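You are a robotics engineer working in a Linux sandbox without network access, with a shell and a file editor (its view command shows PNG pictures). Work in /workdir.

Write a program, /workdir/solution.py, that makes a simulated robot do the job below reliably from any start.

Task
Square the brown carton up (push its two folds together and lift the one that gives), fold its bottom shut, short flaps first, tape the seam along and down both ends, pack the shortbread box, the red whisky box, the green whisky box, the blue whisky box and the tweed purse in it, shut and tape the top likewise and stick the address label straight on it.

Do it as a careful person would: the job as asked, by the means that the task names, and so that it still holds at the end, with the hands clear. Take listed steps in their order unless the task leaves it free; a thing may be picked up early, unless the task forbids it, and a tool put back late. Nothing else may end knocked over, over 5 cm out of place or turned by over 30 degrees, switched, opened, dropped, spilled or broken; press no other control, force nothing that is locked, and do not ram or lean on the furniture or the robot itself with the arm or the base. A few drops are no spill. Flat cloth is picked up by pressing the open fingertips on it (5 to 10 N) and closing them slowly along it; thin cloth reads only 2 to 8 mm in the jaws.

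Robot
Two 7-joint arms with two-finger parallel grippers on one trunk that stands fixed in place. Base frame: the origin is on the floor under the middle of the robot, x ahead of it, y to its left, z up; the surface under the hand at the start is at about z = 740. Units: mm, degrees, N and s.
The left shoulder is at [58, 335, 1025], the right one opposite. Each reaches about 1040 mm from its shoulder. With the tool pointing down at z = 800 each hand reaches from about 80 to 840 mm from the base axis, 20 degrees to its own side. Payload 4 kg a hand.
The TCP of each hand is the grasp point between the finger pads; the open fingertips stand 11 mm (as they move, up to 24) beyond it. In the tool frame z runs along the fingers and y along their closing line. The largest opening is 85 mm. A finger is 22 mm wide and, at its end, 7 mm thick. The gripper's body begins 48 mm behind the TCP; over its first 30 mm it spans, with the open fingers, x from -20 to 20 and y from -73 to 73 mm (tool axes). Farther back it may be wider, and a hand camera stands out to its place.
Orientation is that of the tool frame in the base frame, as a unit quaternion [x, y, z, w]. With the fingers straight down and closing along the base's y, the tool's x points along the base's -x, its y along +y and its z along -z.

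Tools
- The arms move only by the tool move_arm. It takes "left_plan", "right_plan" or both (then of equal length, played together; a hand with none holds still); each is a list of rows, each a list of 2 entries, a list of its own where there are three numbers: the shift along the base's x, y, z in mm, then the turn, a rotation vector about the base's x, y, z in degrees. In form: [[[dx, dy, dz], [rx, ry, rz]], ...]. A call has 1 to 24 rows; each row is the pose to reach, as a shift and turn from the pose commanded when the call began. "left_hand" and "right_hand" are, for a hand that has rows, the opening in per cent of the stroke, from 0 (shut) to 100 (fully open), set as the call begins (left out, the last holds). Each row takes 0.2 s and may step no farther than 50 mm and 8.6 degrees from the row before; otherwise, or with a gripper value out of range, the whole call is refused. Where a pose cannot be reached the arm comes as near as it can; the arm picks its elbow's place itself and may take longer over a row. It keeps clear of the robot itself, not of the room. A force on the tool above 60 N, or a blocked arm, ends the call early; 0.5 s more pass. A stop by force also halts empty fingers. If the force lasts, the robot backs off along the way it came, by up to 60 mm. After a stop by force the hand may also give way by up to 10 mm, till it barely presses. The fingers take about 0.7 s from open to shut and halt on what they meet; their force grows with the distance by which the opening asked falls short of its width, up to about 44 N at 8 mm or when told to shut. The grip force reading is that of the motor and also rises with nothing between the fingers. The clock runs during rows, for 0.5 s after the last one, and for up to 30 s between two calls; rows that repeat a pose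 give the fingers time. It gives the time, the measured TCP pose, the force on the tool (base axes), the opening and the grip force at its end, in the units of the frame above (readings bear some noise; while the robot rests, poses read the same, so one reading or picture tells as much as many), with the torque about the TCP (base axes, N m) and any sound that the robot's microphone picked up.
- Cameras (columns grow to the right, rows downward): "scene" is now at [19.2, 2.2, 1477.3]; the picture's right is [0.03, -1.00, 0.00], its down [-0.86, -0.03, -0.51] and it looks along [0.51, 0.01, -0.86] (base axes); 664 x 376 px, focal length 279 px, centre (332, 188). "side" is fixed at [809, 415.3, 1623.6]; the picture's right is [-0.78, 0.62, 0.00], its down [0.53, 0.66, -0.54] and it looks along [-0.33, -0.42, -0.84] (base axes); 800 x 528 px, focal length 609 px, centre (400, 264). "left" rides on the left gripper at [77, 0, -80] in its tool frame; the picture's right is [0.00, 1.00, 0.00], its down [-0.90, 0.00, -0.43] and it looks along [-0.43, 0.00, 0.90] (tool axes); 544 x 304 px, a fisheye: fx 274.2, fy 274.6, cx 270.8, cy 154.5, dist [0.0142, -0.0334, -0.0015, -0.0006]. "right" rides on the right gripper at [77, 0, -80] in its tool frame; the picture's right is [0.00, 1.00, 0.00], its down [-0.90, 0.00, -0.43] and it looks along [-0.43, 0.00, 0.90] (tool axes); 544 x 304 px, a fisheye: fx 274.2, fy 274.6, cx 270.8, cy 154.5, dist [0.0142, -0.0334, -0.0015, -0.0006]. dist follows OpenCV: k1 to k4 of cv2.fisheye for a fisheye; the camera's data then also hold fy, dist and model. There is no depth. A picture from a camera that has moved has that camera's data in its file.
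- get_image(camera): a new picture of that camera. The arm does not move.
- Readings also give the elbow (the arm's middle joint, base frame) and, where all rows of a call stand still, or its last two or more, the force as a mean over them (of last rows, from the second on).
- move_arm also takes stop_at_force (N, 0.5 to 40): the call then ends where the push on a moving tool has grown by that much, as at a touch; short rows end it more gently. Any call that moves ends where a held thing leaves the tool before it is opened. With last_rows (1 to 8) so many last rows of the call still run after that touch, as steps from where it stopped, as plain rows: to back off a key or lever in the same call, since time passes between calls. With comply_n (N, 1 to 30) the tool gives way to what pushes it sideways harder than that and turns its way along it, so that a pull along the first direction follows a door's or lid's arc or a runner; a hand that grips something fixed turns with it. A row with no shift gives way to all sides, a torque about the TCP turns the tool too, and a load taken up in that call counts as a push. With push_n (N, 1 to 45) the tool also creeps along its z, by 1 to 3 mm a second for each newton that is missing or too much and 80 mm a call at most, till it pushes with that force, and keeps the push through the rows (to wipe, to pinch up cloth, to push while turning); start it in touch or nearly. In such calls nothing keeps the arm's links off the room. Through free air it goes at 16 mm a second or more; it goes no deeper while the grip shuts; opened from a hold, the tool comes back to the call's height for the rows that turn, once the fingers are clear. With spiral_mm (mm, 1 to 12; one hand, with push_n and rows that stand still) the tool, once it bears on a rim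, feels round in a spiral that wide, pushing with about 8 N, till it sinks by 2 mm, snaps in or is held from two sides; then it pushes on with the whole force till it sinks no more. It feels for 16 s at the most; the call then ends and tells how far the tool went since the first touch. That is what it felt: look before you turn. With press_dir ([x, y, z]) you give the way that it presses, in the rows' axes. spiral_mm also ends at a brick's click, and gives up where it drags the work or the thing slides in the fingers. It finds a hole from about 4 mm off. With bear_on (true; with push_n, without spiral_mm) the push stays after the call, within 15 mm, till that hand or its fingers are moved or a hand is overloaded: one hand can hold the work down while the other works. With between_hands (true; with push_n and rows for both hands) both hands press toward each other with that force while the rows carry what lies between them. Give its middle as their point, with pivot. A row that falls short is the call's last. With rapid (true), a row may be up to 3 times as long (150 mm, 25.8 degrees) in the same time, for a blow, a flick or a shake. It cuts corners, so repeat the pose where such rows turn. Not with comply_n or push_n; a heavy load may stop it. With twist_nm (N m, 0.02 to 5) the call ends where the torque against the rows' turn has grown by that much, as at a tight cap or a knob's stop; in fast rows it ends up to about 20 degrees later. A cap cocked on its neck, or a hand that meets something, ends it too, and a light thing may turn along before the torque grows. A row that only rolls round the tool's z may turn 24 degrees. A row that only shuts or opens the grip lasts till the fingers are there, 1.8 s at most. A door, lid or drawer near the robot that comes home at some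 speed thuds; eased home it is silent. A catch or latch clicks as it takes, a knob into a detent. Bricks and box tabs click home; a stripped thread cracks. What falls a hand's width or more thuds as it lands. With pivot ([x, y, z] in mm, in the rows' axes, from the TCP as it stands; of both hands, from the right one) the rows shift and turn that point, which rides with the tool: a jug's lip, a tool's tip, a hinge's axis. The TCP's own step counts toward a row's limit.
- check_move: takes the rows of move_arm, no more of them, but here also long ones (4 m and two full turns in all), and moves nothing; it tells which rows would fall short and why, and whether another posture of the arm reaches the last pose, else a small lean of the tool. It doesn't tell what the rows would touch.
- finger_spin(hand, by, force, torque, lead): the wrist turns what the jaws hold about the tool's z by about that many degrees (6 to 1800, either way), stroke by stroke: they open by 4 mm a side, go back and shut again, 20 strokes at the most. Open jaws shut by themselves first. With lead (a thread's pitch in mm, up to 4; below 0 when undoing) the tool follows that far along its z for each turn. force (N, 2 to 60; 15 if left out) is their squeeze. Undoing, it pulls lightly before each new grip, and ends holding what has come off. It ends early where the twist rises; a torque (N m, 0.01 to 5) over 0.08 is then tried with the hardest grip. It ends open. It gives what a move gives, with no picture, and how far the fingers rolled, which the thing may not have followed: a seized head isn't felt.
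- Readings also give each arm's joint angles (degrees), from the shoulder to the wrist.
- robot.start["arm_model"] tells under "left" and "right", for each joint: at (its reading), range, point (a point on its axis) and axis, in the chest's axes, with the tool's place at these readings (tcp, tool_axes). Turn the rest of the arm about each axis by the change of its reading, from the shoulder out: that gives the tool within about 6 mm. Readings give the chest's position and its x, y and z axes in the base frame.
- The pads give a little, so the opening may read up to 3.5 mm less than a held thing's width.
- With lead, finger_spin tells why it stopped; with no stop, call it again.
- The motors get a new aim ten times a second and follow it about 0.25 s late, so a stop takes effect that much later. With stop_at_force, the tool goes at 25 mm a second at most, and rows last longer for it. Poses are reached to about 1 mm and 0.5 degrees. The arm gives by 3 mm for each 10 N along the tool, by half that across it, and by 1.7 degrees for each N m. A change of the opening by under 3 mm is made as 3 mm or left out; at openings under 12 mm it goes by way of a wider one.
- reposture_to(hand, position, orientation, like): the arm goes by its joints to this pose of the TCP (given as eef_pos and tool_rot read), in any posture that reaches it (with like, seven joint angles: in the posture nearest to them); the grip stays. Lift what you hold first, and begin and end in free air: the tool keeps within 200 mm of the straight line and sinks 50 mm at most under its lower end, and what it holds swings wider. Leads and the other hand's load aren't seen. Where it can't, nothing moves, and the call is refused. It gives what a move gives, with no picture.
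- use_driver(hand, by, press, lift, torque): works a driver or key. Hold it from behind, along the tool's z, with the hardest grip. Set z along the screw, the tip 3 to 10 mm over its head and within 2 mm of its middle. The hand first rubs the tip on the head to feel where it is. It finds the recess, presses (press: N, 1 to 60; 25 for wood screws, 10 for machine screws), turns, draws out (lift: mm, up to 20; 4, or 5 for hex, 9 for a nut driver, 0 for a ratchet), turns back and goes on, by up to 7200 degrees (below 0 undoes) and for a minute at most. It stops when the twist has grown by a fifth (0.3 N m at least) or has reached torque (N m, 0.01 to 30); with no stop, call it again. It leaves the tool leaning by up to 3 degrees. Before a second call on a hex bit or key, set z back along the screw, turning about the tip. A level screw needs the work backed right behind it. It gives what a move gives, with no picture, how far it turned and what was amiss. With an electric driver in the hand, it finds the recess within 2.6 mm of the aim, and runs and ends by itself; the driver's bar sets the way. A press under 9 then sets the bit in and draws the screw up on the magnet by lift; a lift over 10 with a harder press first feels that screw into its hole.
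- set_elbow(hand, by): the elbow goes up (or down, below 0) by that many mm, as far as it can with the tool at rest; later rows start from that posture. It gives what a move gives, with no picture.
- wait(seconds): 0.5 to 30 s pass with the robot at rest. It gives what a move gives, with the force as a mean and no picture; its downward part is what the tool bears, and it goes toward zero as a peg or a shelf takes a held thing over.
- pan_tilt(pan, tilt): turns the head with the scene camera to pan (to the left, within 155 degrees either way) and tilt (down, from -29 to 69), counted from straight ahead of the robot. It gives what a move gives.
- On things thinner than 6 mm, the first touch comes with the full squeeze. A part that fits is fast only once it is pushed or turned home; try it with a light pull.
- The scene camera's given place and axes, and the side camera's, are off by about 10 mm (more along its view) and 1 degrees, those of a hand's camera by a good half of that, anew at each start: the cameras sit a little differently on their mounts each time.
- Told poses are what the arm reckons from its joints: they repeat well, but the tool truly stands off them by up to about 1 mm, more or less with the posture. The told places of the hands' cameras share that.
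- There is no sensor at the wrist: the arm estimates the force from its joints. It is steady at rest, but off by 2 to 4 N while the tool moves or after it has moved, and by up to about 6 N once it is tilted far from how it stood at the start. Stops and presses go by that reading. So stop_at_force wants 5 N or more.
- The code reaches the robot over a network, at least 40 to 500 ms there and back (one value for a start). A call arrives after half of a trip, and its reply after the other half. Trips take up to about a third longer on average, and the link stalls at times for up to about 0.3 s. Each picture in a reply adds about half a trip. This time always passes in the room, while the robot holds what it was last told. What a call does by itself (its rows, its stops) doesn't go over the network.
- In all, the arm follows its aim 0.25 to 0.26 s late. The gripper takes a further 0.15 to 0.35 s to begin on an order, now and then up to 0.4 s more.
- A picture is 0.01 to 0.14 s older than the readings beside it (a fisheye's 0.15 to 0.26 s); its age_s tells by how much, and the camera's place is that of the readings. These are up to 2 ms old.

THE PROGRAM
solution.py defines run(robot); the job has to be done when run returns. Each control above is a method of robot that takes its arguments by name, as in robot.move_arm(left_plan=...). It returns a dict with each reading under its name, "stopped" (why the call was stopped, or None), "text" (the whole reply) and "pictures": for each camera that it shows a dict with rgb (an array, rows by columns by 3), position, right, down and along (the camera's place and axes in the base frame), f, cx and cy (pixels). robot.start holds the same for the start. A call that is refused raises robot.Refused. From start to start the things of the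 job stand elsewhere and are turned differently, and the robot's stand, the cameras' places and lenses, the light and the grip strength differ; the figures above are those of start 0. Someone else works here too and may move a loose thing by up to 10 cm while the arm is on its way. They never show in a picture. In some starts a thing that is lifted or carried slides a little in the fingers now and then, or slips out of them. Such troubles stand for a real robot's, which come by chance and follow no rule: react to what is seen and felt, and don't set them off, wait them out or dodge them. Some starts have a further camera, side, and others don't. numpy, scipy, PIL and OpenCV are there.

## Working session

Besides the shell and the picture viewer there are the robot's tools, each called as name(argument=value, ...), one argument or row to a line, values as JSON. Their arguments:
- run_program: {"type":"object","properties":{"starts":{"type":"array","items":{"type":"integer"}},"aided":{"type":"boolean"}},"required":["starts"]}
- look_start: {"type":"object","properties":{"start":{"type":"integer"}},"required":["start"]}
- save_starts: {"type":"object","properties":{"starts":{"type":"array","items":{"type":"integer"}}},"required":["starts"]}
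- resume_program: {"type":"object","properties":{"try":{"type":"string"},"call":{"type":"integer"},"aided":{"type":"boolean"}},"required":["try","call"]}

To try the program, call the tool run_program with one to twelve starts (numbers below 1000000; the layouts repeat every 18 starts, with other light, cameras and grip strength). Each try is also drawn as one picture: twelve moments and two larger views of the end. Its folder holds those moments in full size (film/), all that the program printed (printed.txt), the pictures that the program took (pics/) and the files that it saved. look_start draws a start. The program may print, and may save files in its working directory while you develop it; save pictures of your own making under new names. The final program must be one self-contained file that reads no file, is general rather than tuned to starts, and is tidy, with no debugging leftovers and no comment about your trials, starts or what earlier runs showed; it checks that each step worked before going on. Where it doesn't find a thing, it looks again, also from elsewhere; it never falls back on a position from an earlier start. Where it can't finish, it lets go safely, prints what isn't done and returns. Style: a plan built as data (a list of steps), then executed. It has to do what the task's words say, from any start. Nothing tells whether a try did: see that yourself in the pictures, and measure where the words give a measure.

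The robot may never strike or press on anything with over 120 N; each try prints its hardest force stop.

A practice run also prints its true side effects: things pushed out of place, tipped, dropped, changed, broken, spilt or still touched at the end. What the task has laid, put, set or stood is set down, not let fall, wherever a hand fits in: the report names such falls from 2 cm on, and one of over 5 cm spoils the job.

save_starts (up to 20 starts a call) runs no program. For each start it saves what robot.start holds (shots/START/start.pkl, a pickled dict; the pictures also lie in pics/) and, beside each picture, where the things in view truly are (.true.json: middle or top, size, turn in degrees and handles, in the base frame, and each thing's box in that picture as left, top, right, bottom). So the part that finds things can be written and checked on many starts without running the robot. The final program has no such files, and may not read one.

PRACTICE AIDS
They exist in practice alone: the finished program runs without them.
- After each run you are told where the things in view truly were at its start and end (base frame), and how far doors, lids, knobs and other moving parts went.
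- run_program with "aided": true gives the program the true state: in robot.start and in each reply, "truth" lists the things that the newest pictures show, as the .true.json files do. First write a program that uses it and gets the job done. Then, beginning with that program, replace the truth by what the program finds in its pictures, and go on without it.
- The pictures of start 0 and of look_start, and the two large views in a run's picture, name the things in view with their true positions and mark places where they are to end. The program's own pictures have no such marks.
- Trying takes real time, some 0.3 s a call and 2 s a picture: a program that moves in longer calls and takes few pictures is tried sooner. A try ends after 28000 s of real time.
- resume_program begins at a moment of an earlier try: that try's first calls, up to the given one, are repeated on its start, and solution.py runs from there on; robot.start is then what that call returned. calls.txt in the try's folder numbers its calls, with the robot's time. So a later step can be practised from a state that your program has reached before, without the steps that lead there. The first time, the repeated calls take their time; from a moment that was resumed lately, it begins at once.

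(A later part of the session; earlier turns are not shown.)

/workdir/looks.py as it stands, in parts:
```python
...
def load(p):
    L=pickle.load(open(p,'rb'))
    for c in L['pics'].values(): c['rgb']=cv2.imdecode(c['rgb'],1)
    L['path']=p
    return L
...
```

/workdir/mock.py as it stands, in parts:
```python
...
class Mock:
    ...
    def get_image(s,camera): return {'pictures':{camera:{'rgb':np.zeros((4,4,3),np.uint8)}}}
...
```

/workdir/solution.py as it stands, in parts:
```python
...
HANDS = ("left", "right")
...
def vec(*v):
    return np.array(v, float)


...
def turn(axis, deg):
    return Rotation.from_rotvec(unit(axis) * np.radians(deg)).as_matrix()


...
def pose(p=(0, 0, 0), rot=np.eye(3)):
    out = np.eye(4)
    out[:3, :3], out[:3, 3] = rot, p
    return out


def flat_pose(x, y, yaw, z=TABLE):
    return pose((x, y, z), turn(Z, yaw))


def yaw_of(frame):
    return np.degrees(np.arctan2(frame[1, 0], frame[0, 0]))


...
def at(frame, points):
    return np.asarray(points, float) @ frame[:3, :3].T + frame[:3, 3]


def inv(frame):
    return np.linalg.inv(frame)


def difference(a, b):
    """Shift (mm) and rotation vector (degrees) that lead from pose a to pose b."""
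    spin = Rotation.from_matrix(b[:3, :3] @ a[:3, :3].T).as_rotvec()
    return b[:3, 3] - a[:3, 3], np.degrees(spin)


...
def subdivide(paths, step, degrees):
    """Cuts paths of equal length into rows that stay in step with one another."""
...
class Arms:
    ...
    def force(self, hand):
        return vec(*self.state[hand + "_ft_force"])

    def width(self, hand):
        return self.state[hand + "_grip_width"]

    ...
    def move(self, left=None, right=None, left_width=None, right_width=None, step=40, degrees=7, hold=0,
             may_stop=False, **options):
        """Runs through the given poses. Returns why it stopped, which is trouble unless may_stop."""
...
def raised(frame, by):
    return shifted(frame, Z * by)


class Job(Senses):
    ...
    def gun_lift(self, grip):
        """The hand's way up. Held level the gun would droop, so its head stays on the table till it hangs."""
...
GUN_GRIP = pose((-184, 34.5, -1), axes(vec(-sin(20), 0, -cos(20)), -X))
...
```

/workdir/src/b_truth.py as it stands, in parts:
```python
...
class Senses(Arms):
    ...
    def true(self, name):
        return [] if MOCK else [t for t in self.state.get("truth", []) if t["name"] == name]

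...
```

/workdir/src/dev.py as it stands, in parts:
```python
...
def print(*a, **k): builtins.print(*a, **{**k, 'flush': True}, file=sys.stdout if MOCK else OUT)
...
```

```bash
cd /workdir && sed -n 1,30p solution.py && sed -n 262,462p solution.py
```

```text
"""Makes up a flat carton, packs five things in it, tapes it shut and labels it.

PLAN, near the end, lists the steps. Things are found by fitting block models to the edges in the pictures of the
head camera and the two hand cameras. Poses are 4 x 4 matrices in the base frame; units are mm, degrees and N.
"""
import re
from itertools import product

import cv2
import numpy as np
from scipy import ndimage
from scipy.spatial.transform import Rotation

X, Y, Z = np.eye(3)
HANDS = ("left", "right")
CAMERAS = ("scene", *HANDS)
SIDE = {"left": 1, "right": -1}
TABLE = 740.0
FURNITURE = [  # corners, counted from the table's front edge: depth, to the left, height
    ((0, -1200, -100), (900, 1200, 0)), ((690, -1200, 0), (900, 1200, 1200)),  # table and wall
    ((372, -400, 460), (900, -95, 580)), ((535, -180, 350), (900, 140, 410)),  # wall lamps
    ((425, 440, 0), (900, 1200, 275)), ((260, 393, 0), (365, 1200, 80)),  # other people's work
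    ((255, 620, 0), (900, 1200, 220)), ((40, -1200, 0), (340, -400, 50)),
    ((175, -1200, 0), (340, -408, 148)), ((80, -1200, 0), (900, -660, 340))]
LONG, SHORT, FLAP, CARD = 220.0, 150.0, 75.0, 3.0  # the carton, inside its walls
HALF = np.array([LONG / 2 + CARD, SHORT / 2 + CARD, 50.5])
GOODS = {"shortbread box": (110, 55, 36), "red whisky box": (110, 36, 36), "green whisky box": (110, 36, 36),
         "blue whisky box": (110, 36, 36), "tweed purse": (90, 56, 24)}




# ---------------------------------------------------------------- moving the arms

class Arms:
    """Moves the arms to absolute poses, in postures that keep clear of the obstacles."""

    def __init__(self, robot):
        self.robot, self.state = robot, robot.start
        self.aim = {h: self.tool(h) for h in HANDS}
        self.load = {h: [] for h in HANDS}  # balls that cover what a hand holds
        self.setbacks = 0  # how often the present step has gone wrong
        self.random = np.random.default_rng(0)

    def tool(self, hand):
        return pose(self.state[hand + "_eef_pos"], Rotation.from_quat(self.state[hand + "_tool_rot"]).as_matrix())

    def joints(self, hand):
        return vec(*self.state[hand + "_joint angles"])

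    def force(self, hand):
        return vec(*self.state[hand + "_ft_force"])

    def width(self, hand):
        return self.state[hand + "_grip_width"]

    def wait(self, seconds):
        self.state = self.robot.wait(seconds=seconds)

    def grip(self, **widths):
        self.move(**{h: self.aim[h] for h in widths}, **{h + "_width": w for h, w in widths.items()}, hold=3)

    def move(self, left=None, right=None, left_width=None, right_width=None, step=40, degrees=7, hold=0,
             may_stop=False, **options):
        """Runs through the given poses. Returns why it stopped, which is trouble unless may_stop."""
        goals = {h: g if isinstance(g, list) else [g] for h, g in zip(HANDS, (left, right)) if g is not None}
        rows = subdivide([[self.aim[h], *g] for h, g in goals.items()], step, degrees)
        rows = {h: r + r[-1:] * hold for h, r in zip(goals, rows)}
        grips = {h + "_hand": float(np.clip(w / 0.85, 0, 100))
                 for h, w in zip(HANDS, (left_width, right_width)) if w is not None}
        stopped = None
        while not stopped and all(rows.values()):
            plans = {h + "_plan": [[v.tolist() for v in difference(self.aim[h], row)] for row in r[:24]]
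                     for h, r in rows.items()}
            self.state = self.robot.move_arm(**plans, **grips, **options)
            stopped, done, grips = self.state["stopped"], 24, {}
            for h, r in rows.items():
                self.aim[h] = r[:24][-1]
                off = norm(self.aim[h][:3, 3] - self.tool(h)[:3, 3])
                if off > 15 and not stopped and "push_n" not in options:
                    stopped = f"the {h} hand fell short"
                if stopped or "push_n" in options or (off > 2 and norm(self.force(h)) < 5):
                    self.aim[h] = self.tool(h)
            if stopped and "left the tool" in stopped and not any(self.load[h] for h in rows):
                row = re.search(r"row (\d+)", self.state["text"])
                stopped, done = None, max(1, int(row[1]) - 1) if row else done
            rows = dict(zip(rows, subdivide([[self.aim[h], *r[done:]] for h, r in rows.items()], 49, 8.4)))
        if stopped and not may_stop:
            raise Trouble(stopped)
        return stopped

    def gaps(self, hand, q, links_only=False, other_arm=True):
        """For the arm in these postures, the gap between each of its balls and anything else."""
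        centres, radii = arm_balls(hand, q, self.load[hand])
        other = HANDS[hand == "left"]
        blocks = OWN_BODY + [block(pose(SHOULDER[other]), (-45, -45, -290), (45, 45, 45))] + self.obstacles()
        if links_only:
            centres, radii = centres[..., :10, :], radii[:10]
        else:
            blocks += OUT_OF_BOUNDS
        gaps = distance_to(blocks, centres)
        own_base = [block(pose(SHOULDER[hand]), (-45, -45, -290), (45, 45, 45))]
        gaps[..., 6:] = np.minimum(gaps[..., 6:], distance_to(own_base, centres[..., 6:, :]))
        if other_arm:
            theirs, their_radii = arm_balls(other, self.joints(other), self.load[other])
            squares = (centres ** 2).sum(-1)[..., None] - 2 * centres @ theirs.T + (theirs ** 2).sum(-1)
            gaps = np.minimum(gaps, (np.sqrt(np.abs(squares)) - their_radii).min(-1))
        return gaps - radii

    def clearance(self, *arguments, **options):
        return self.gaps(*arguments, **options).min(-1)

    def rate(self, hand, path, push=None, lane=()):
        """Postures to begin a path in, the best first, and their costs; under 100 is sound.

        At the path's end the arm is to be strong along push, and to leave the blocks of lane free."""
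        q = postures(hand, path[0])
        if not len(q):
            return q, np.array([1e4])
        track, miss = follow(hand, q, subdivide([path], 45, 9)[0])
        _, rot, elbow, _, joint_axes = forward(hand, track)
        outward = SIDE[hand] * elbow[..., 1]
        cost = 0.25 * np.maximum(0, 24 - joint_margin(track).min(0)) ** 2 + 10 * np.maximum(0, miss - 1)
        cost += 0.08 * np.maximum(0, 35 - self.clearance(hand, track, True, False).min(0)) ** 2
        cost += 0.1 * np.maximum(0, 330 - outward).max(0) + 0.02 * np.maximum(0, outward - 450).max(0)
        cost += 0.05 * np.maximum(0, 1150 - elbow[..., 2]).max(0) + 0.1 * np.maximum(0, -elbow[..., 0]).max(0)
        cost += 0.5 * np.maximum(0, np.abs(np.diff(track, axis=0)).max((0, 2), initial=0) - 12)
        if lane:
            centres, radii = arm_balls(hand, track[-1])
            cost += 0.05 * np.maximum(0, 50 - (distance_to(lane, centres) - radii)[:, :10].min(1)) ** 2
        if push is not None:
            lever = np.abs(np.cross(joint_axes[-1, :, 4:6], (HAND + 24) * rot[-1, :, None, :, 2]) @ push).max(-1)
            cost += 3 * np.maximum(0, 50 - 9000 / lever)
        order = np.argsort(cost + (0.6 if self.load[hand] else 0.15) * np.abs(q - self.joints(hand)).max(1))
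        return q[order], cost[order]

    def route(self, hand, goal):
        """Postures that lead to the goal by straight joint moves which keep clear, or None."""
        ends = np.array([self.joints(hand), goal])
        end_gaps = self.gaps(hand, ends)
        end_gaps = np.minimum(end_gaps, np.maximum(6, end_gaps.min(1, keepdims=True)))

        def free(a, b):
            q = np.linspace(a, b, int(np.abs(a - b).max() / 6) + 4)[1:-1]
            away = np.abs(q[..., None, :] - ends).max(-1, keepdims=True)
            return (self.gaps(hand, q) >= np.minimum(22, (end_gaps - 4 + 0.6 * away).min(-2))).all((0, -1))

        if free(ends[0], ends[1]):
            return [goal]
        ready = vec(-10, 10, -10 * SIDE[hand], 105, 0, 62, 0)
        trees = [[[q]] for q in ends]
        for spread in (8, 12, 20, 20, 30, 30, 40, 40, 50, 50) * 2:
            seeds = [np.array([branch[-1] for branch in tree]) for tree in trees]
            a, b = (s[self.random.integers(len(s), size=150)] for s in seeds)
            via = a + (b - a) * self.random.uniform(-0.2, 1.2, (150, 1)).clip(0, 1)
            via += (ready - via) * self.random.random((150, 1)) ** 2 * (1, 1, 1, 1, 1, 1, 0)
            via = np.clip(via + self.random.normal(0, spread, via.shape), LOW + 10, HIGH - 10)
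            via = via[self.clearance(hand, via) > 25]
            if not len(via):
                continue
            nearest = [norm(via[:, None] - s).argmin(1) for s in seeds]
            linked = [free(s[n], via) for s, n in zip(seeds, nearest)]
            ways = [trees[0][nearest[0][i]] + [via[i]] + trees[1][nearest[1][i]][::-1]
                    for i in np.flatnonzero(linked[0] & linked[1])]
            if ways:
                way = min(ways, key=lambda w: norm(np.diff(w, axis=0)).sum())
                for i in range(len(way) - 2, 0, -1):
                    if free(way[i - 1], way[i + 1]):
                        del way[i]
                return way[1:]
            for tree, near, ok in zip(trees, nearest, linked):
                tree += [tree[near[i]] + [via[i]] for i in np.flatnonzero(ok)]
        return None

    def reposture(self, hand, q, goal=None, splits=2):
        """A straight joint move, cut into pieces along which the tool stays near a straight line."""
        start = self.joints(hand)
        tcp = forward(hand, np.linspace(start, q, 15))[0]
        bow = norm(tcp - np.linspace(tcp[0], tcp[-1], 15)).max()
        if bow < 150 and tcp[:, 2].min() > min(tcp[0, 2], tcp[-1, 2]) - 30:
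            end = tool_at(hand, q) if goal is None else goal
            try:
                self.state = self.robot.reposture_to(hand=hand, position=end[:3, 3].tolist(), like=q.tolist(),
                                                     orientation=Rotation.from_matrix(end[:3, :3]).as_quat().tolist())
            except self.robot.Refused:
                splits -= 1
            else:
                self.aim[hand] = self.tool(hand)
                if self.state["stopped"]:
                    raise Trouble(self.state["stopped"])
                return goal is not None or norm(forward(hand, self.joints(hand))[2] - forward(hand, q)[2]) < 50
        return splits >= 0 and self.reposture(hand, start + 0.45 * (q - start), None, splits) \
            and self.reposture(hand, q, goal, splits)

    def travel(self, hand, *path, then=(), **needs):
        """Goes to the first pose of a path, in a posture from which the rest of it can be followed."""
        q, cost = self.rate(hand, list(path), **needs)
        if len(then) and len(q):
            cost = cost + 0.8 * np.abs(q - then).max(1)
            q, cost = q[np.argsort(cost)], np.sort(cost)
        for goal in list(q[cost < min(cost[0] + 40, 500)][:3]) * 2 if len(q) else ():
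            legs = self.route(hand, goal)
            if legs and all(self.reposture(hand, via) for via in legs[:-1]) and self.reposture(hand, goal, path[0]):
                return
        raise Trouble(f"the {hand} arm finds no way")

    def can_follow(self, hand, path):
        track, miss = follow(hand, self.joints(hand), subdivide([[self.aim[hand], *path]], 45, 9)[0])
        return miss < 3 and joint_margin(track).min() > 0

    def reach(self, hand, *path):
        """Like travel, but straight if the arm can follow the whole path from its present posture."""
        if self.can_follow(hand, path) and not self.setbacks:
            self.move(**{hand: path[0]}, step=30)
        else:
            self.travel(hand, *path)

    def travel_both(self, paths):
        q = self.rate("left", paths["left"])[0][:1]
        if (self.clearance("left", q) < np.minimum(10, self.clearance("left", q, other_arm=False))).any():
            self.park("right")
        for h in HANDS:
            self.travel(h, *paths[h])

    def park(self, *hands):
        for h in hands:
            rest = pose((330, SIDE[h] * 400, 1080), axes(-Z, -X))
            if norm(self.tool(h)[:3, 3] - rest[:3, 3]) > 20:
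                self.travel(h, rest)
```

```bash
cd /workdir && python - <<'P'
import re
for s in (110,118):
    L=[l.split() for l in open(f'runs/086_start{s}/calls.txt') if l[0].isdigit()]
    print(s,len(L),[l for l in L if len(l)>4][:10])
    t=''.join({'reposture_to':'r','move_arm':'m','get_image':'i','pan_tilt':'p','wait':'w'}[l[3]] for l in L)
    for k in range(0,len(t),100): print(k+1,t[k:k+100])
P
sed -n 150,200p src/dev.py; cat probe.py | head -40
```

```text
110 768 []
1 rrrpipipiiirririrrirrrriririrrrrpipipiiiiiimrriiimmmmiiimrrriiimmmmmmmmrrmmmmmmmwmmiiiiiiiiimrrrriii
101 mmmmmmmmiiiiiimrrrrriiimwmiiiiiimrrriiimwmiiiiiimrrrriiimmmmmmmmiiimrrrriiimmmmmmmmiiimrrrrriiimwmii
201 iiiiiiimrrrriiimmmmiiiriiimrriiimmiiiiiimmmmmmmmmmmmmmmmmmmmmmmmmrmmmiiirmrriiimmmmmmmmmmrrriiimrrrr
301 rrriiimmmmrmmmmmiiiiiimiiirrrriiiimrrriiimmmmmmmmiiiiiimrrriiimmmmmmmmiiiiiimrrrrriiimwmiiiiiiiiirmr
401 rriiimmmiiimiiimmmmiiiiiiiiimrriiimmmiiimiiimmmmmiiiiiiiiimrriiimmmiiimiiimmmmiiiiiiiiimrriiimmmiiim
501 iiimmmmiiiiiiiiimrriiimmmiiimiiimmmmiiiiiimrrrrriiimmrrmmmmmrmmwmiiiiiimrrrrrriiimmmmmmmmiiiiiimrrri
601 iimmmmiiiriiimrriiimmiiiiiimmmmmmmmmmmmmmmmmmmmmmmmmmrmmmmmiiiiiimiiirrrriiiimrrriiimmmmmmmmiiirrrpi
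701 piiimrriiimmmmiiimrrrriiiiiimmmmmmmmmmmmmmmmmmmmmmmmmmmmiiirrriiiiii
118 819 []
1 rrpipipiiirrrririrrirrrriririrrrpipipiiiiiimrriiimmmmiiimrrrriiimmmmmmmmrrrmmmmmmmwmmiiiiiiiiimrrrrr
101 iiimmmmmmmmiiiiiimrrrrrriiimwmiiiiiimrriiimwmiiiiiimrrrrriiimmmmmmmmiiimrrrrrriiimmmmmmmmiiimrrrriii
201 mwmiiiiiiiiimrrriiimmmmiiirriiimrrriiimmiiiiiimmmmmmmmmmmmmmmmmmmmmmmmmmmmrmmmiiirmrriiimmmmmmmmmmri
301 iimrriiimmmmrmmmmmiiiiiimiiirrrrrriiiimrrrrrrriiimmmmmmmmiiiiiimrrrriiimmmmmmmmiiiiiimrrrrriiimwmiii
401 iiiiiirrrmrriiimmmiiimiiimmmmiiiiiiiiimrriiimmmiiimiiimmmmmiiiiiiiiimrrrriiimmmiiimiiimmmmiiiiiiiiim
501 rriiimmmiiimiiimmmmiiiiiiiiimrriiimmmiiimiiimmmmiiiriiimmmmiiiriiimmmmiiiriiimmmmiiiiiimrrriiimmrrrm
601 mmmmrrmmwmiiiiiimrrrrrriiimmmmmmmiiiiiimrrriiimmmmiiiriiimrriiimmiiiiiimmmmmmmmmmmmmmmmmmmmmmmmmmmrm
701 mmmmiiiiiimiiirrrrrriiiimrrrrriiimmmmmmmmiiirrrrpipiiimrriiimmmmiiimrrrrriiiiiimmmmmmmmmmmmmmmmmmmmm
801 mmmmmmmiiirrriiiiii
def run(robot):
    global LOG
    LOG = open('log.txt', 'w', buffering=1)
    cv2.setNumThreads(1)
    job = Job(Counting(robot, CFG.get('call', 0)))
    first = 0
    if CFG.get('state'):
        job.__dict__.update(pickle.load(open(CFG['state'], 'rb')))
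        first = (NAMES + ['END']).index(CFG['from'])
    if CFG.get('pre'): exec(open(CFG['pre']).read(), {**globals(), 'job': job})
    for name, (step, *actions) in list(zip(NAMES + ['END'], PLAN + [('',)]))[first:]:
        pickle.dump({k: v for k, v in job.__dict__.items() if k not in SKIP}, open(f'st_{name}.pkl', 'wb'))
        print(f'\n== {name} from call {job.robot.n} t={job.state["time"]:.1f}'); LOG.write(f'== {name} {job.robot.n}\n')
        if name == CFG.get('stop'): break
        if not carry_out(job, name, [(traced(f), *a) for f, *a in actions]):
            say('FAILED', name); job.snap('side', 'scene'); carry_out(job, 'let go', [(Job.let_go,)], 2); break
    if CFG.get('post'): exec(open(CFG['post']).read(), {**globals(), 'job': job})
import json
json.load(open('/workdir/dev.json'))
def run(robot):
    s = robot.start
    for k in ('left_eef_pos','right_eef_pos','left_ft_force','right_ft_force','left_tool_rot','right_tool_rot','left_joint angles','right_joint angles','stopped'): print(k, s.get(k))
    print([t for t in s['text'].split('\n') if t and not t.startswith(('time', 'left_', 'right_', 'chest', 'head'))])
    for c in ('scene','left','right'):
        r = robot.get_image(camera=c)
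        if c == 'scene':
            print([(t['name'][12:], t.get('centre'), t.get('now'), t.get('tilt'), t.get('yaw')) for t in r.get('truth', []) if t['name'].startswith('brown carton') and 'flap' not in t['name']])
```

```bash
cd /workdir && python pc.py v/a.png 2 1 86.118.279,281 86.110.270,272 && cp solution.py /tmp/keep.py && cat > probe2.py <<'P'
import json
json.load(open('/workdir/dev.json'))
def run(robot):
    s = robot.start
    for k in ('right_eef_pos','right_ft_force','right_torque','right_tool_rot','right_grip_width','right_gripper_force','stopped'): print(k, s.get(k))
    print([t for t in s['text'].split('\n') if t and not t.startswith(('time', 'left_', 'right_', 'chest', 'head'))])
    for c in ('scene','right','side'):
        try: r = robot.get_image(camera=c)
        except robot.Refused: continue
        print([(t['name'], t.get('centre'), t.get('size'), t.get('tilt'), t.get('yaw')) for t in r.get('truth', []) if 'gun' in t['name']])
P
cp probe2.py solution.py
```

```text
(no output)
```

View /workdir/v/a.png

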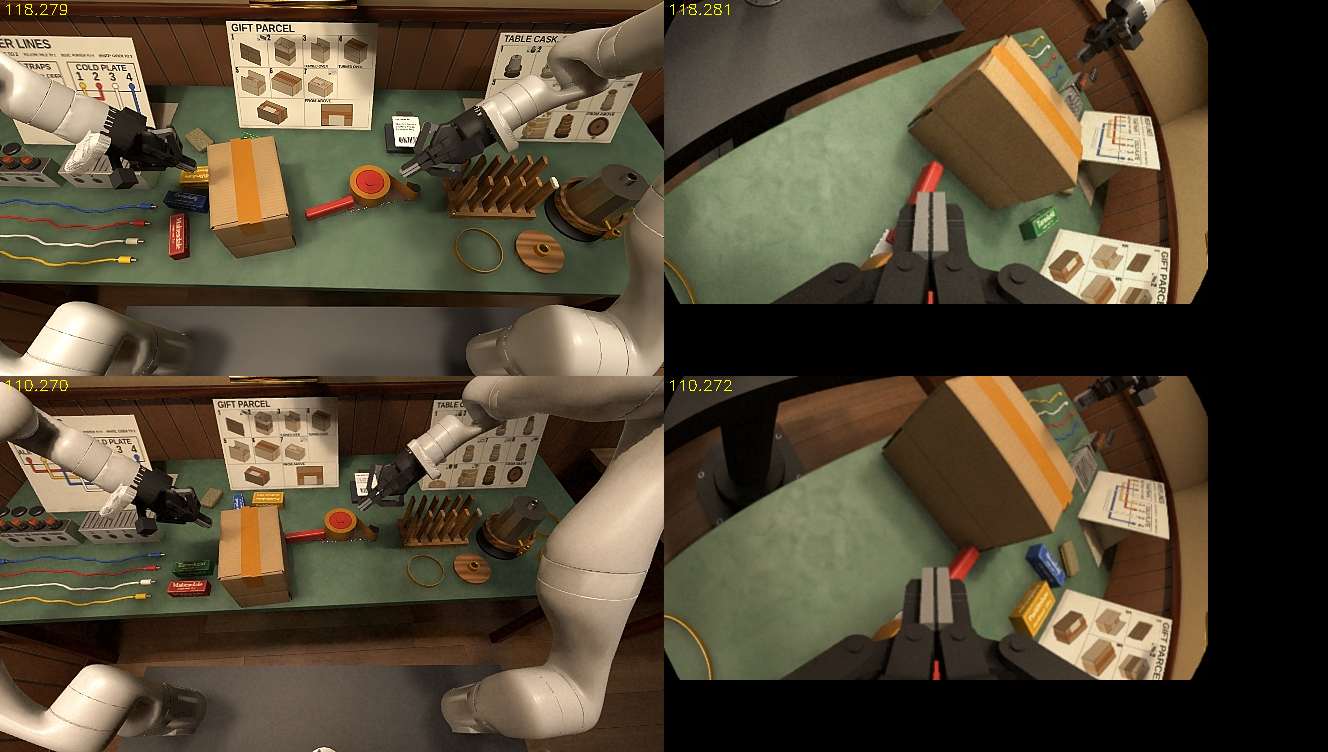

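```bash
cd /workdir && cat > tail3.py <<'P'


import json, glob
CFG = json.load(open('/workdir/dev.json'))
np.set_printoptions(precision=1, suppress=True, linewidth=170)
def run(robot):
    job = Job(robot)
    tool = job.tool('right')
    P0 = pose((-20, 45, 110), turn(Z, -26) @ turn(X, 74) @ turn(Z, -72))
    free = tool @ inv(GUN_GRIP) @ inv(P0)
    free = flat_pose(free[0, 3], free[1, 3], yaw_of(free))
    in_hand = inv(free @ P0) @ tool
    print('free', free[:3, 3], yaw_of(free), 'in hand', difference(GUN_GRIP, in_hand))
    T = [t for f in glob.glob(f'/workdir/shots/{CFG["layout"]}/pics/*scene*.true.json') for t in (lambda j: j if isinstance(j, list) else j.get('things', j.get('truth')))(json.load(open(f))) if t['name'] == 'red tape gun'][0]
    job.gun = flat_pose(*T['centre'][:2], T['yaw']) @ pose((142, -51, 29))
    job.gun_stage = lambda: free
    way = job.gun_lift(in_hand)[::-1]
    rows = subdivide([way], 14, 5)[0]
    job.load['right'] = [1]
    def show(k):
        s = job.state
        r = robot.get_image(camera='scene')
        g = [t for t in r.get('truth', []) if t['name'] == 'red tape gun']
        exp = at(job.tool('right') @ inv(in_hand), (-142, 51, 0))
        print(k, 'F', vec(*s['right_ft_force']), 'T', np.round(s['right_torque'], 2).tolist(), 'w', s['right_grip_width'], s['right_gripper_force'], 'exp', exp, [(t['centre'], t['tilt']) for t in g], s['stopped'])
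    show(0)
    robot.get_image(camera='right')
    k = 0
    for n in (8, 2, 2, 1, 1, 1, 1, 1, 1, 1, 2, 2, 3):
        st = job.move(right=rows[k:k + n], step=49, degrees=8.4, may_stop=True); k += n
        show(k)
        if k in (14, 16, 18): robot.get_image(camera='right')
        if st: break
    print(len(rows))
P
cat final_086.py tail3.py > solution.py; echo '{"layout":10}' > dev.json; ls shots/10/pics; python - <<'P'
import json,glob
j=json.load(open(glob.glob('/workdir/shots/10/pics/*scene*.true.json')[0])); print(type(j), list(j)[:3] if isinstance(j,dict) else j[:1])
P
```

```text
000_left.json
000_left.png
000_left.true.json
000_right.json
000_right.png
000_right.true.json
000_scene.json
000_scene.png
000_scene.true.json
000_side.json
000_side.png
000_side.true.json
<class 'dict'> ['time_s', 'things']
```

resume_program(
  try="086_start118",
  call=275,
  aided=true,
)

```text
start 118: the program ran to its end; ended at 686 s after 15 calls; force stops 0; side effects: none; picture: runs/087_start118/film.png
truly, at the start (base frame, mm): brown carton middle [389.0, 147.0, 742.0], turned -91.0 degrees; shortbread box middle [490.0, 382.0, 758.0], turned 77.0 degrees; brown carton inside top [344.0, 148.0, 818.0], turned -91.0 degrees; whisky box middle [327.0, 381.0, 758.0], turned -165.0 degrees; whisky box middle [626.0, 224.0, 758.0], turned 68.0 degrees; whisky box middle [419.0, 356.0, 758.0], turned -93.0 degrees; tweed purse middle [648.0, 407.0, 752.0], turned 45.0 degrees; address label middle [631.0, -218.0, 815.0], turned -91.0 degrees; brown carton back wall middle [385.0, -3.0, 751.0], turned to 178.0 degrees (shut 90.0, open 0.0); brown carton back bottom flap middle [297.0, -1.0, 751.0], turned to 0.0 degrees (shut 90.0, open 0.0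); brown carton back top flap middle [474.0, -5.0, 751.0], turned to 0.0 degrees (shut 90.0, open 0.0); blue connector middle [417.0, 496.0, 748.0], turned 179.0 degrees; red connector middle [367.0, 497.0, 748.0], turned 179.0 degrees; brown carton front bottom flap middle [300.0, 149.0, 742.0], turned to 0.0 degrees (shut 90.0, open 0.0); brown carton left wall middle [389.0, 182.0, 748.0], turned to 2.0 degrees (shut 90.0, open 0.0); red tape gun middle [410.0, -193.0, 769.0], turned -1.0 degrees
truly, at the end (base frame, mm): brown carton middle [382.0, 265.0, 866.0], turned -166.0 degrees; shortbread box middle [493.0, 391.0, 758.0], turned 78.0 degrees; brown carton inside top [400.0, 190.0, 911.0], turned -166.0 degrees; whisky box middle [327.0, 381.0, 758.0], turned -165.0 degrees; whisky box middle [626.0, 224.0, 758.0], turned 68.0 degrees; whisky box middle [427.0, 388.0, 758.0], turned -98.0 degrees; tweed purse middle [648.0, 407.0, 752.0], turned 45.0 degrees; address label middle [631.0, -218.0, 815.0], turned -91.0 degrees; brown carton front bottom flap middle [391.0, 228.0, 917.0], turned to 90.3 degrees (shut 90.0, open 0.0); brown carton left bottom flap middle [469.0, 208.0, 913.0], turned to 90.0 degrees (shut 90.0, open 0.0); brown carton right bottom flap middle [326.0, 170.0, 913.0], turned to 90.3 degrees (shut 90.0, open 0.0); red tape gun middle [460.0, -88.0, 769.0], turned -57.0 degrees; brown carton back bottom flap middle [403.0, 151.0, 917.0], turned to 90.3 degrees (shut 90.0, open 0.0); oak stave middle [415.0, -333.0, 815.0], turned -1.0 degrees; brown carton right wall middle [289.0, 163.0, 866.0], turned to 87.5 degrees (shut 90.0, open 0.0); brown carton left wall middle [506.0, 216.0, 866.0], turned to 87.5 degrees (shut 90.0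, open 0.0)
truly, parts that move: brown carton back wall turns from 90 (shut) to 0 (open) degrees: 178 at the start, 45 to 178 on the way, 92.5 at the end; brown carton back bottom flap turns from 90 (shut) to 0 (open) degrees: 0 at the start, -0.3 to 90.3 on the way, 90.3 at the end; brown carton back top flap turns from 90 (shut) to 0 (open) degrees: 0 at the start, -0.1 to 2.3 on the way, 1.2 at the end; brown carton front bottom flap turns from 90 (shut) to 0 (open) degrees: 0 at the start, 0 to 90.3 on the way, 90.3 at the end; brown carton left wall turns from 90 (shut) to 0 (open) degrees: 2 at the start, 2 to 135 on the way, 87.5 at the end; brown carton front top flap turns from 90 (shut) to 0 (open) degrees: 0 at the start, -0.4 to 1.5 on the way, 1.5 at the end; brown carton left bottom flap turns from 90 (shut) to 0 (open) degrees: 0 at the start, 0 to 148.4 on the way, 90 at the end; brown carton left top flap turns from 90 (shut) to 0 (open) degrees: 0 at the start, 0 to 0 on the way, 0 at the end
free [ 496.2 -248.7  740. ] -0.8644660751432179 in hand (array([-2.4,  0.9,  3.9]), array([ 0.2,  0.6, -0. ]))
0 F [ 0.8  2.4 -3.7] T [0.04, 0.13, 0.09] w 22.1 32.4 exp [ 499.8 -168.4  995. ] [([499.0, -172.0, 997.0], 74)] None
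8 F [ 0.6  0.6 -3.2] T [-0.1, 0.1, 0.11] w 22.1 31.7 exp [ 480.2 -168.5  904.6] [([480.0, -172.0, 907.0], 62)] None
10 F [ 2.   1.1 -3.8] T [0.1, 0.3, 0.21] w 22.1 31.7 exp [ 469.8 -168.3  889.7] [([469.0, -171.0, 891.0], 59)] None
12 F [ 2.2  0.8 -3.8] T [-0.01, 0.22, 0.26] w 22.1 31.9 exp [ 452.8 -167.1  881. ] [([453.0, -170.0, 884.0], 55)] None
13 F [ 1.6  1.1 -3.8] T [-0.11, 0.37, 0.37] w 22.1 32.2 exp [ 443.5 -165.1  877.4] [([444.0, -168.0, 880.0], 54)] None
14 F [ 2.1  1.6 -4.4] T [0.06, 0.52, 0.27] w 22.1 31.9 exp [ 435.5 -164.2  873.6] [([436.0, -168.0, 877.0], 52)] None
15 F [1.9 1.2 0.4] T [-0.14, 0.11, 0.26] w 0.0 23.6 exp [ 426.6 -163.6  869.3] [([460.0, -88.0, 769.0], 0)] stopped in row 1 (right hand): the held thing left the tool; the commanded pose is now the measured one
30
```

```bash
cd /workdir && cat > tail3.py <<'P'


import json, glob
CFG = json.load(open('/workdir/dev.json'))
np.set_printoptions(precision=1, suppress=True, linewidth=170)
def run(robot):
    job = Job(robot)
    h = min(HANDS, key=lambda h: job.tool(h)[2, 3])
    job.load[h] = [1]
    def show(k, pic=True):
        s = job.state
        print(k, job.tool(h)[:3, 3], 'F', job.force(h), 'w', job.width(h), s['stopped'])
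        if pic:
            r = robot.get_image(camera=h)
            print('   ', [(t['name'][:5], t['centre'], t['tilt']) for t in r.get('truth', []) if t['name'][:3] in ('twe', 'whi', 'sho')])
    show(0)
    start = job.aim[h]
    job.move(**{h: raised(start, -31)}, step=3, stop_at_force=6, may_stop=True); show('guard')
    for k in range(8):
        job.move(**{h: raised(job.aim[h], -3)}, step=3, hold=2); show(k, k in (3, 7))
        if job.force(h)[2] > 12: break
P
cat final_086.py tail3.py > solution.py
```

```text
(no output)
```

resume_program(
  try="086_start118",
  call=545,
  aided=true,
)

```text
start 118: the program ran to its end; ended at 1228 s after 5 calls; force stops 4, the hardest at 82 N; side effects: gift purse is still touched; picture: runs/088_start118/film.png
truly, at the start (base frame, mm): brown carton middle [389.0, 147.0, 742.0], turned -91.0 degrees; shortbread box middle [490.0, 382.0, 758.0], turned 77.0 degrees; brown carton inside top [344.0, 148.0, 818.0], turned -91.0 degrees; whisky box middle [327.0, 381.0, 758.0], turned -165.0 degrees; whisky box middle [626.0, 224.0, 758.0], turned 68.0 degrees; whisky box middle [419.0, 356.0, 758.0], turned -93.0 degrees; tweed purse middle [648.0, 407.0, 752.0], turned 45.0 degrees; address label middle [631.0, -218.0, 815.0], turned -91.0 degrees; brown carton back wall middle [385.0, -3.0, 751.0], turned to 178.0 degrees (shut 90.0, open 0.0); brown carton back bottom flap middle [297.0, -1.0, 751.0], turned to 0.0 degrees (shut 90.0, open 0.0); brown carton back top flap middle [474.0, -5.0, 751.0], turned to 0.0 degrees (shut 90.0, open 0.0); blue connector middle [417.0, 496.0, 748.0], turned 179.0 degrees; red connector middle [367.0, 497.0, 748.0], turned 179.0 degrees; brown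 carton front bottom flap middle [300.0, 149.0, 742.0], turned to 0.0 degrees (shut 90.0, open 0.0); brown carton left wall middle [389.0, 182.0, 748.0], turned to 2.0 degrees (shut 90.0, open 0.0); red tape gun middle [410.0, -193.0, 769.0], turned -1.0 degrees
truly, at the end (base frame, mm): brown carton middle [309.0, -100.0, 764.0], turned 8.0 degrees; shortbread box middle [502.0, 394.0, 758.0], turned 76.0 degrees; brown carton inside top [319.0, -173.0, 813.0], turned 8.0 degrees; whisky box middle [391.0, 63.0, 758.0], turned 88.0 degrees; whisky box middle [446.0, 61.0, 758.0], turned 89.0 degrees; whisky box middle [371.0, 66.0, 797.0], turned -90.0 degrees; tweed purse middle [438.0, 63.0, 788.0], turned 87.0 degrees; address label middle [631.0, -218.0, 815.0], turned -91.0 degrees; brown carton right top flap middle [416.0, -41.0, 870.0], turned to 0.4 degrees (shut 90.0, open 0.0); brown carton front top flap middle [297.0, -17.0, 782.0], turned to -31.9 degrees (shut 90.0, open 0.0); brown carton right wall middle [427.0, -117.0, 833.0], turned to 87.6 degrees (shut 90.0, open 0.0); brown carton right bottom flap middle [395.0, -165.0, 814.0], turned to 89.9 degrees (shut 90.0, open 0.0); brown carton back top flap middle [314.0, -97.0, 954.0], turned to -25.9 degrees (shut 90.0, open 0.0); brown carton front bottom flap middle [317.0, -162.0, 776.0], turned to 90.2 degrees (shut 90.0, open 0.0); brown carton back wall middle [324.0, -166.0, 902.0], turned to 92.4 degrees (shut 90.0, open 0.0); oak stave middle [413.0, -407.0, 815.0], turned -1.0 degrees
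truly, parts that move: brown carton back wall turns from 90 (shut) to 0 (open) degrees: 178 at the start, 92.4 to 178 on the way, 92.4 at the end; brown carton back bottom flap turns from 90 (shut) to 0 (open) degrees: 0 at the start, 0 to 90.3 on the way, 90.1 at the end; brown carton back top flap turns from 90 (shut) to 0 (open) degrees: 0 at the start, -50.3 to 1 on the way, -25.9 at the end; brown carton front bottom flap turns from 90 (shut) to 0 (open) degrees: 0 at the start, 0 to 90.3 on the way, 90.2 at the end; brown carton left wall turns from 90 (shut) to 0 (open) degrees: 2 at the start, 2 to 87.6 on the way, 87.6 at the end; brown carton right bottom flap turns from 90 (shut) to 0 (open) degrees: 90.3 at the start, 89.9 to 90.3 on the way, 89.9 at the end; brown carton right wall turns from 90 (shut) to 0 (open) degrees: 87.5 at the start, 87.4 to 87.6 on the way, 87.6 at the end; brown carton front top flap turns from 90 (shut) to 0 (open) degrees: 1.5 at the start, -75 to 1.5 on the way, -31.9 at the end
0 [437.   61.  830.9] F [1.1 0.9 2.5] w 57.0 None
    [('short', [502.0, 394.0, 758.0], 0), ('whisk', [391.0, 63.0, 758.0], 0), ('whisk', [446.0, 61.0, 758.0], 0), ('whisk', [371.0, 66.0, 797.0], 3), ('tweed', [437.0, 64.0, 819.0], 0)]
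guard [437.7  61.2 800.3] F [0.  0.7 2.9] w 57.0 None
    [('short', [502.0, 394.0, 758.0], 0), ('whisk', [391.0, 63.0, 758.0], 0), ('whisk', [446.0, 61.0, 758.0], 0), ('whisk', [371.0, 66.0, 797.0], 3), ('tweed', [437.0, 64.0, 788.0], 0)]
0 [438.1  60.8 799.9] F [-0.2  0.4  8.3] w 57.0 None
1 [438.2  60.7 799.7] F [-2.   1.8 15.3] w 57.0 None
```

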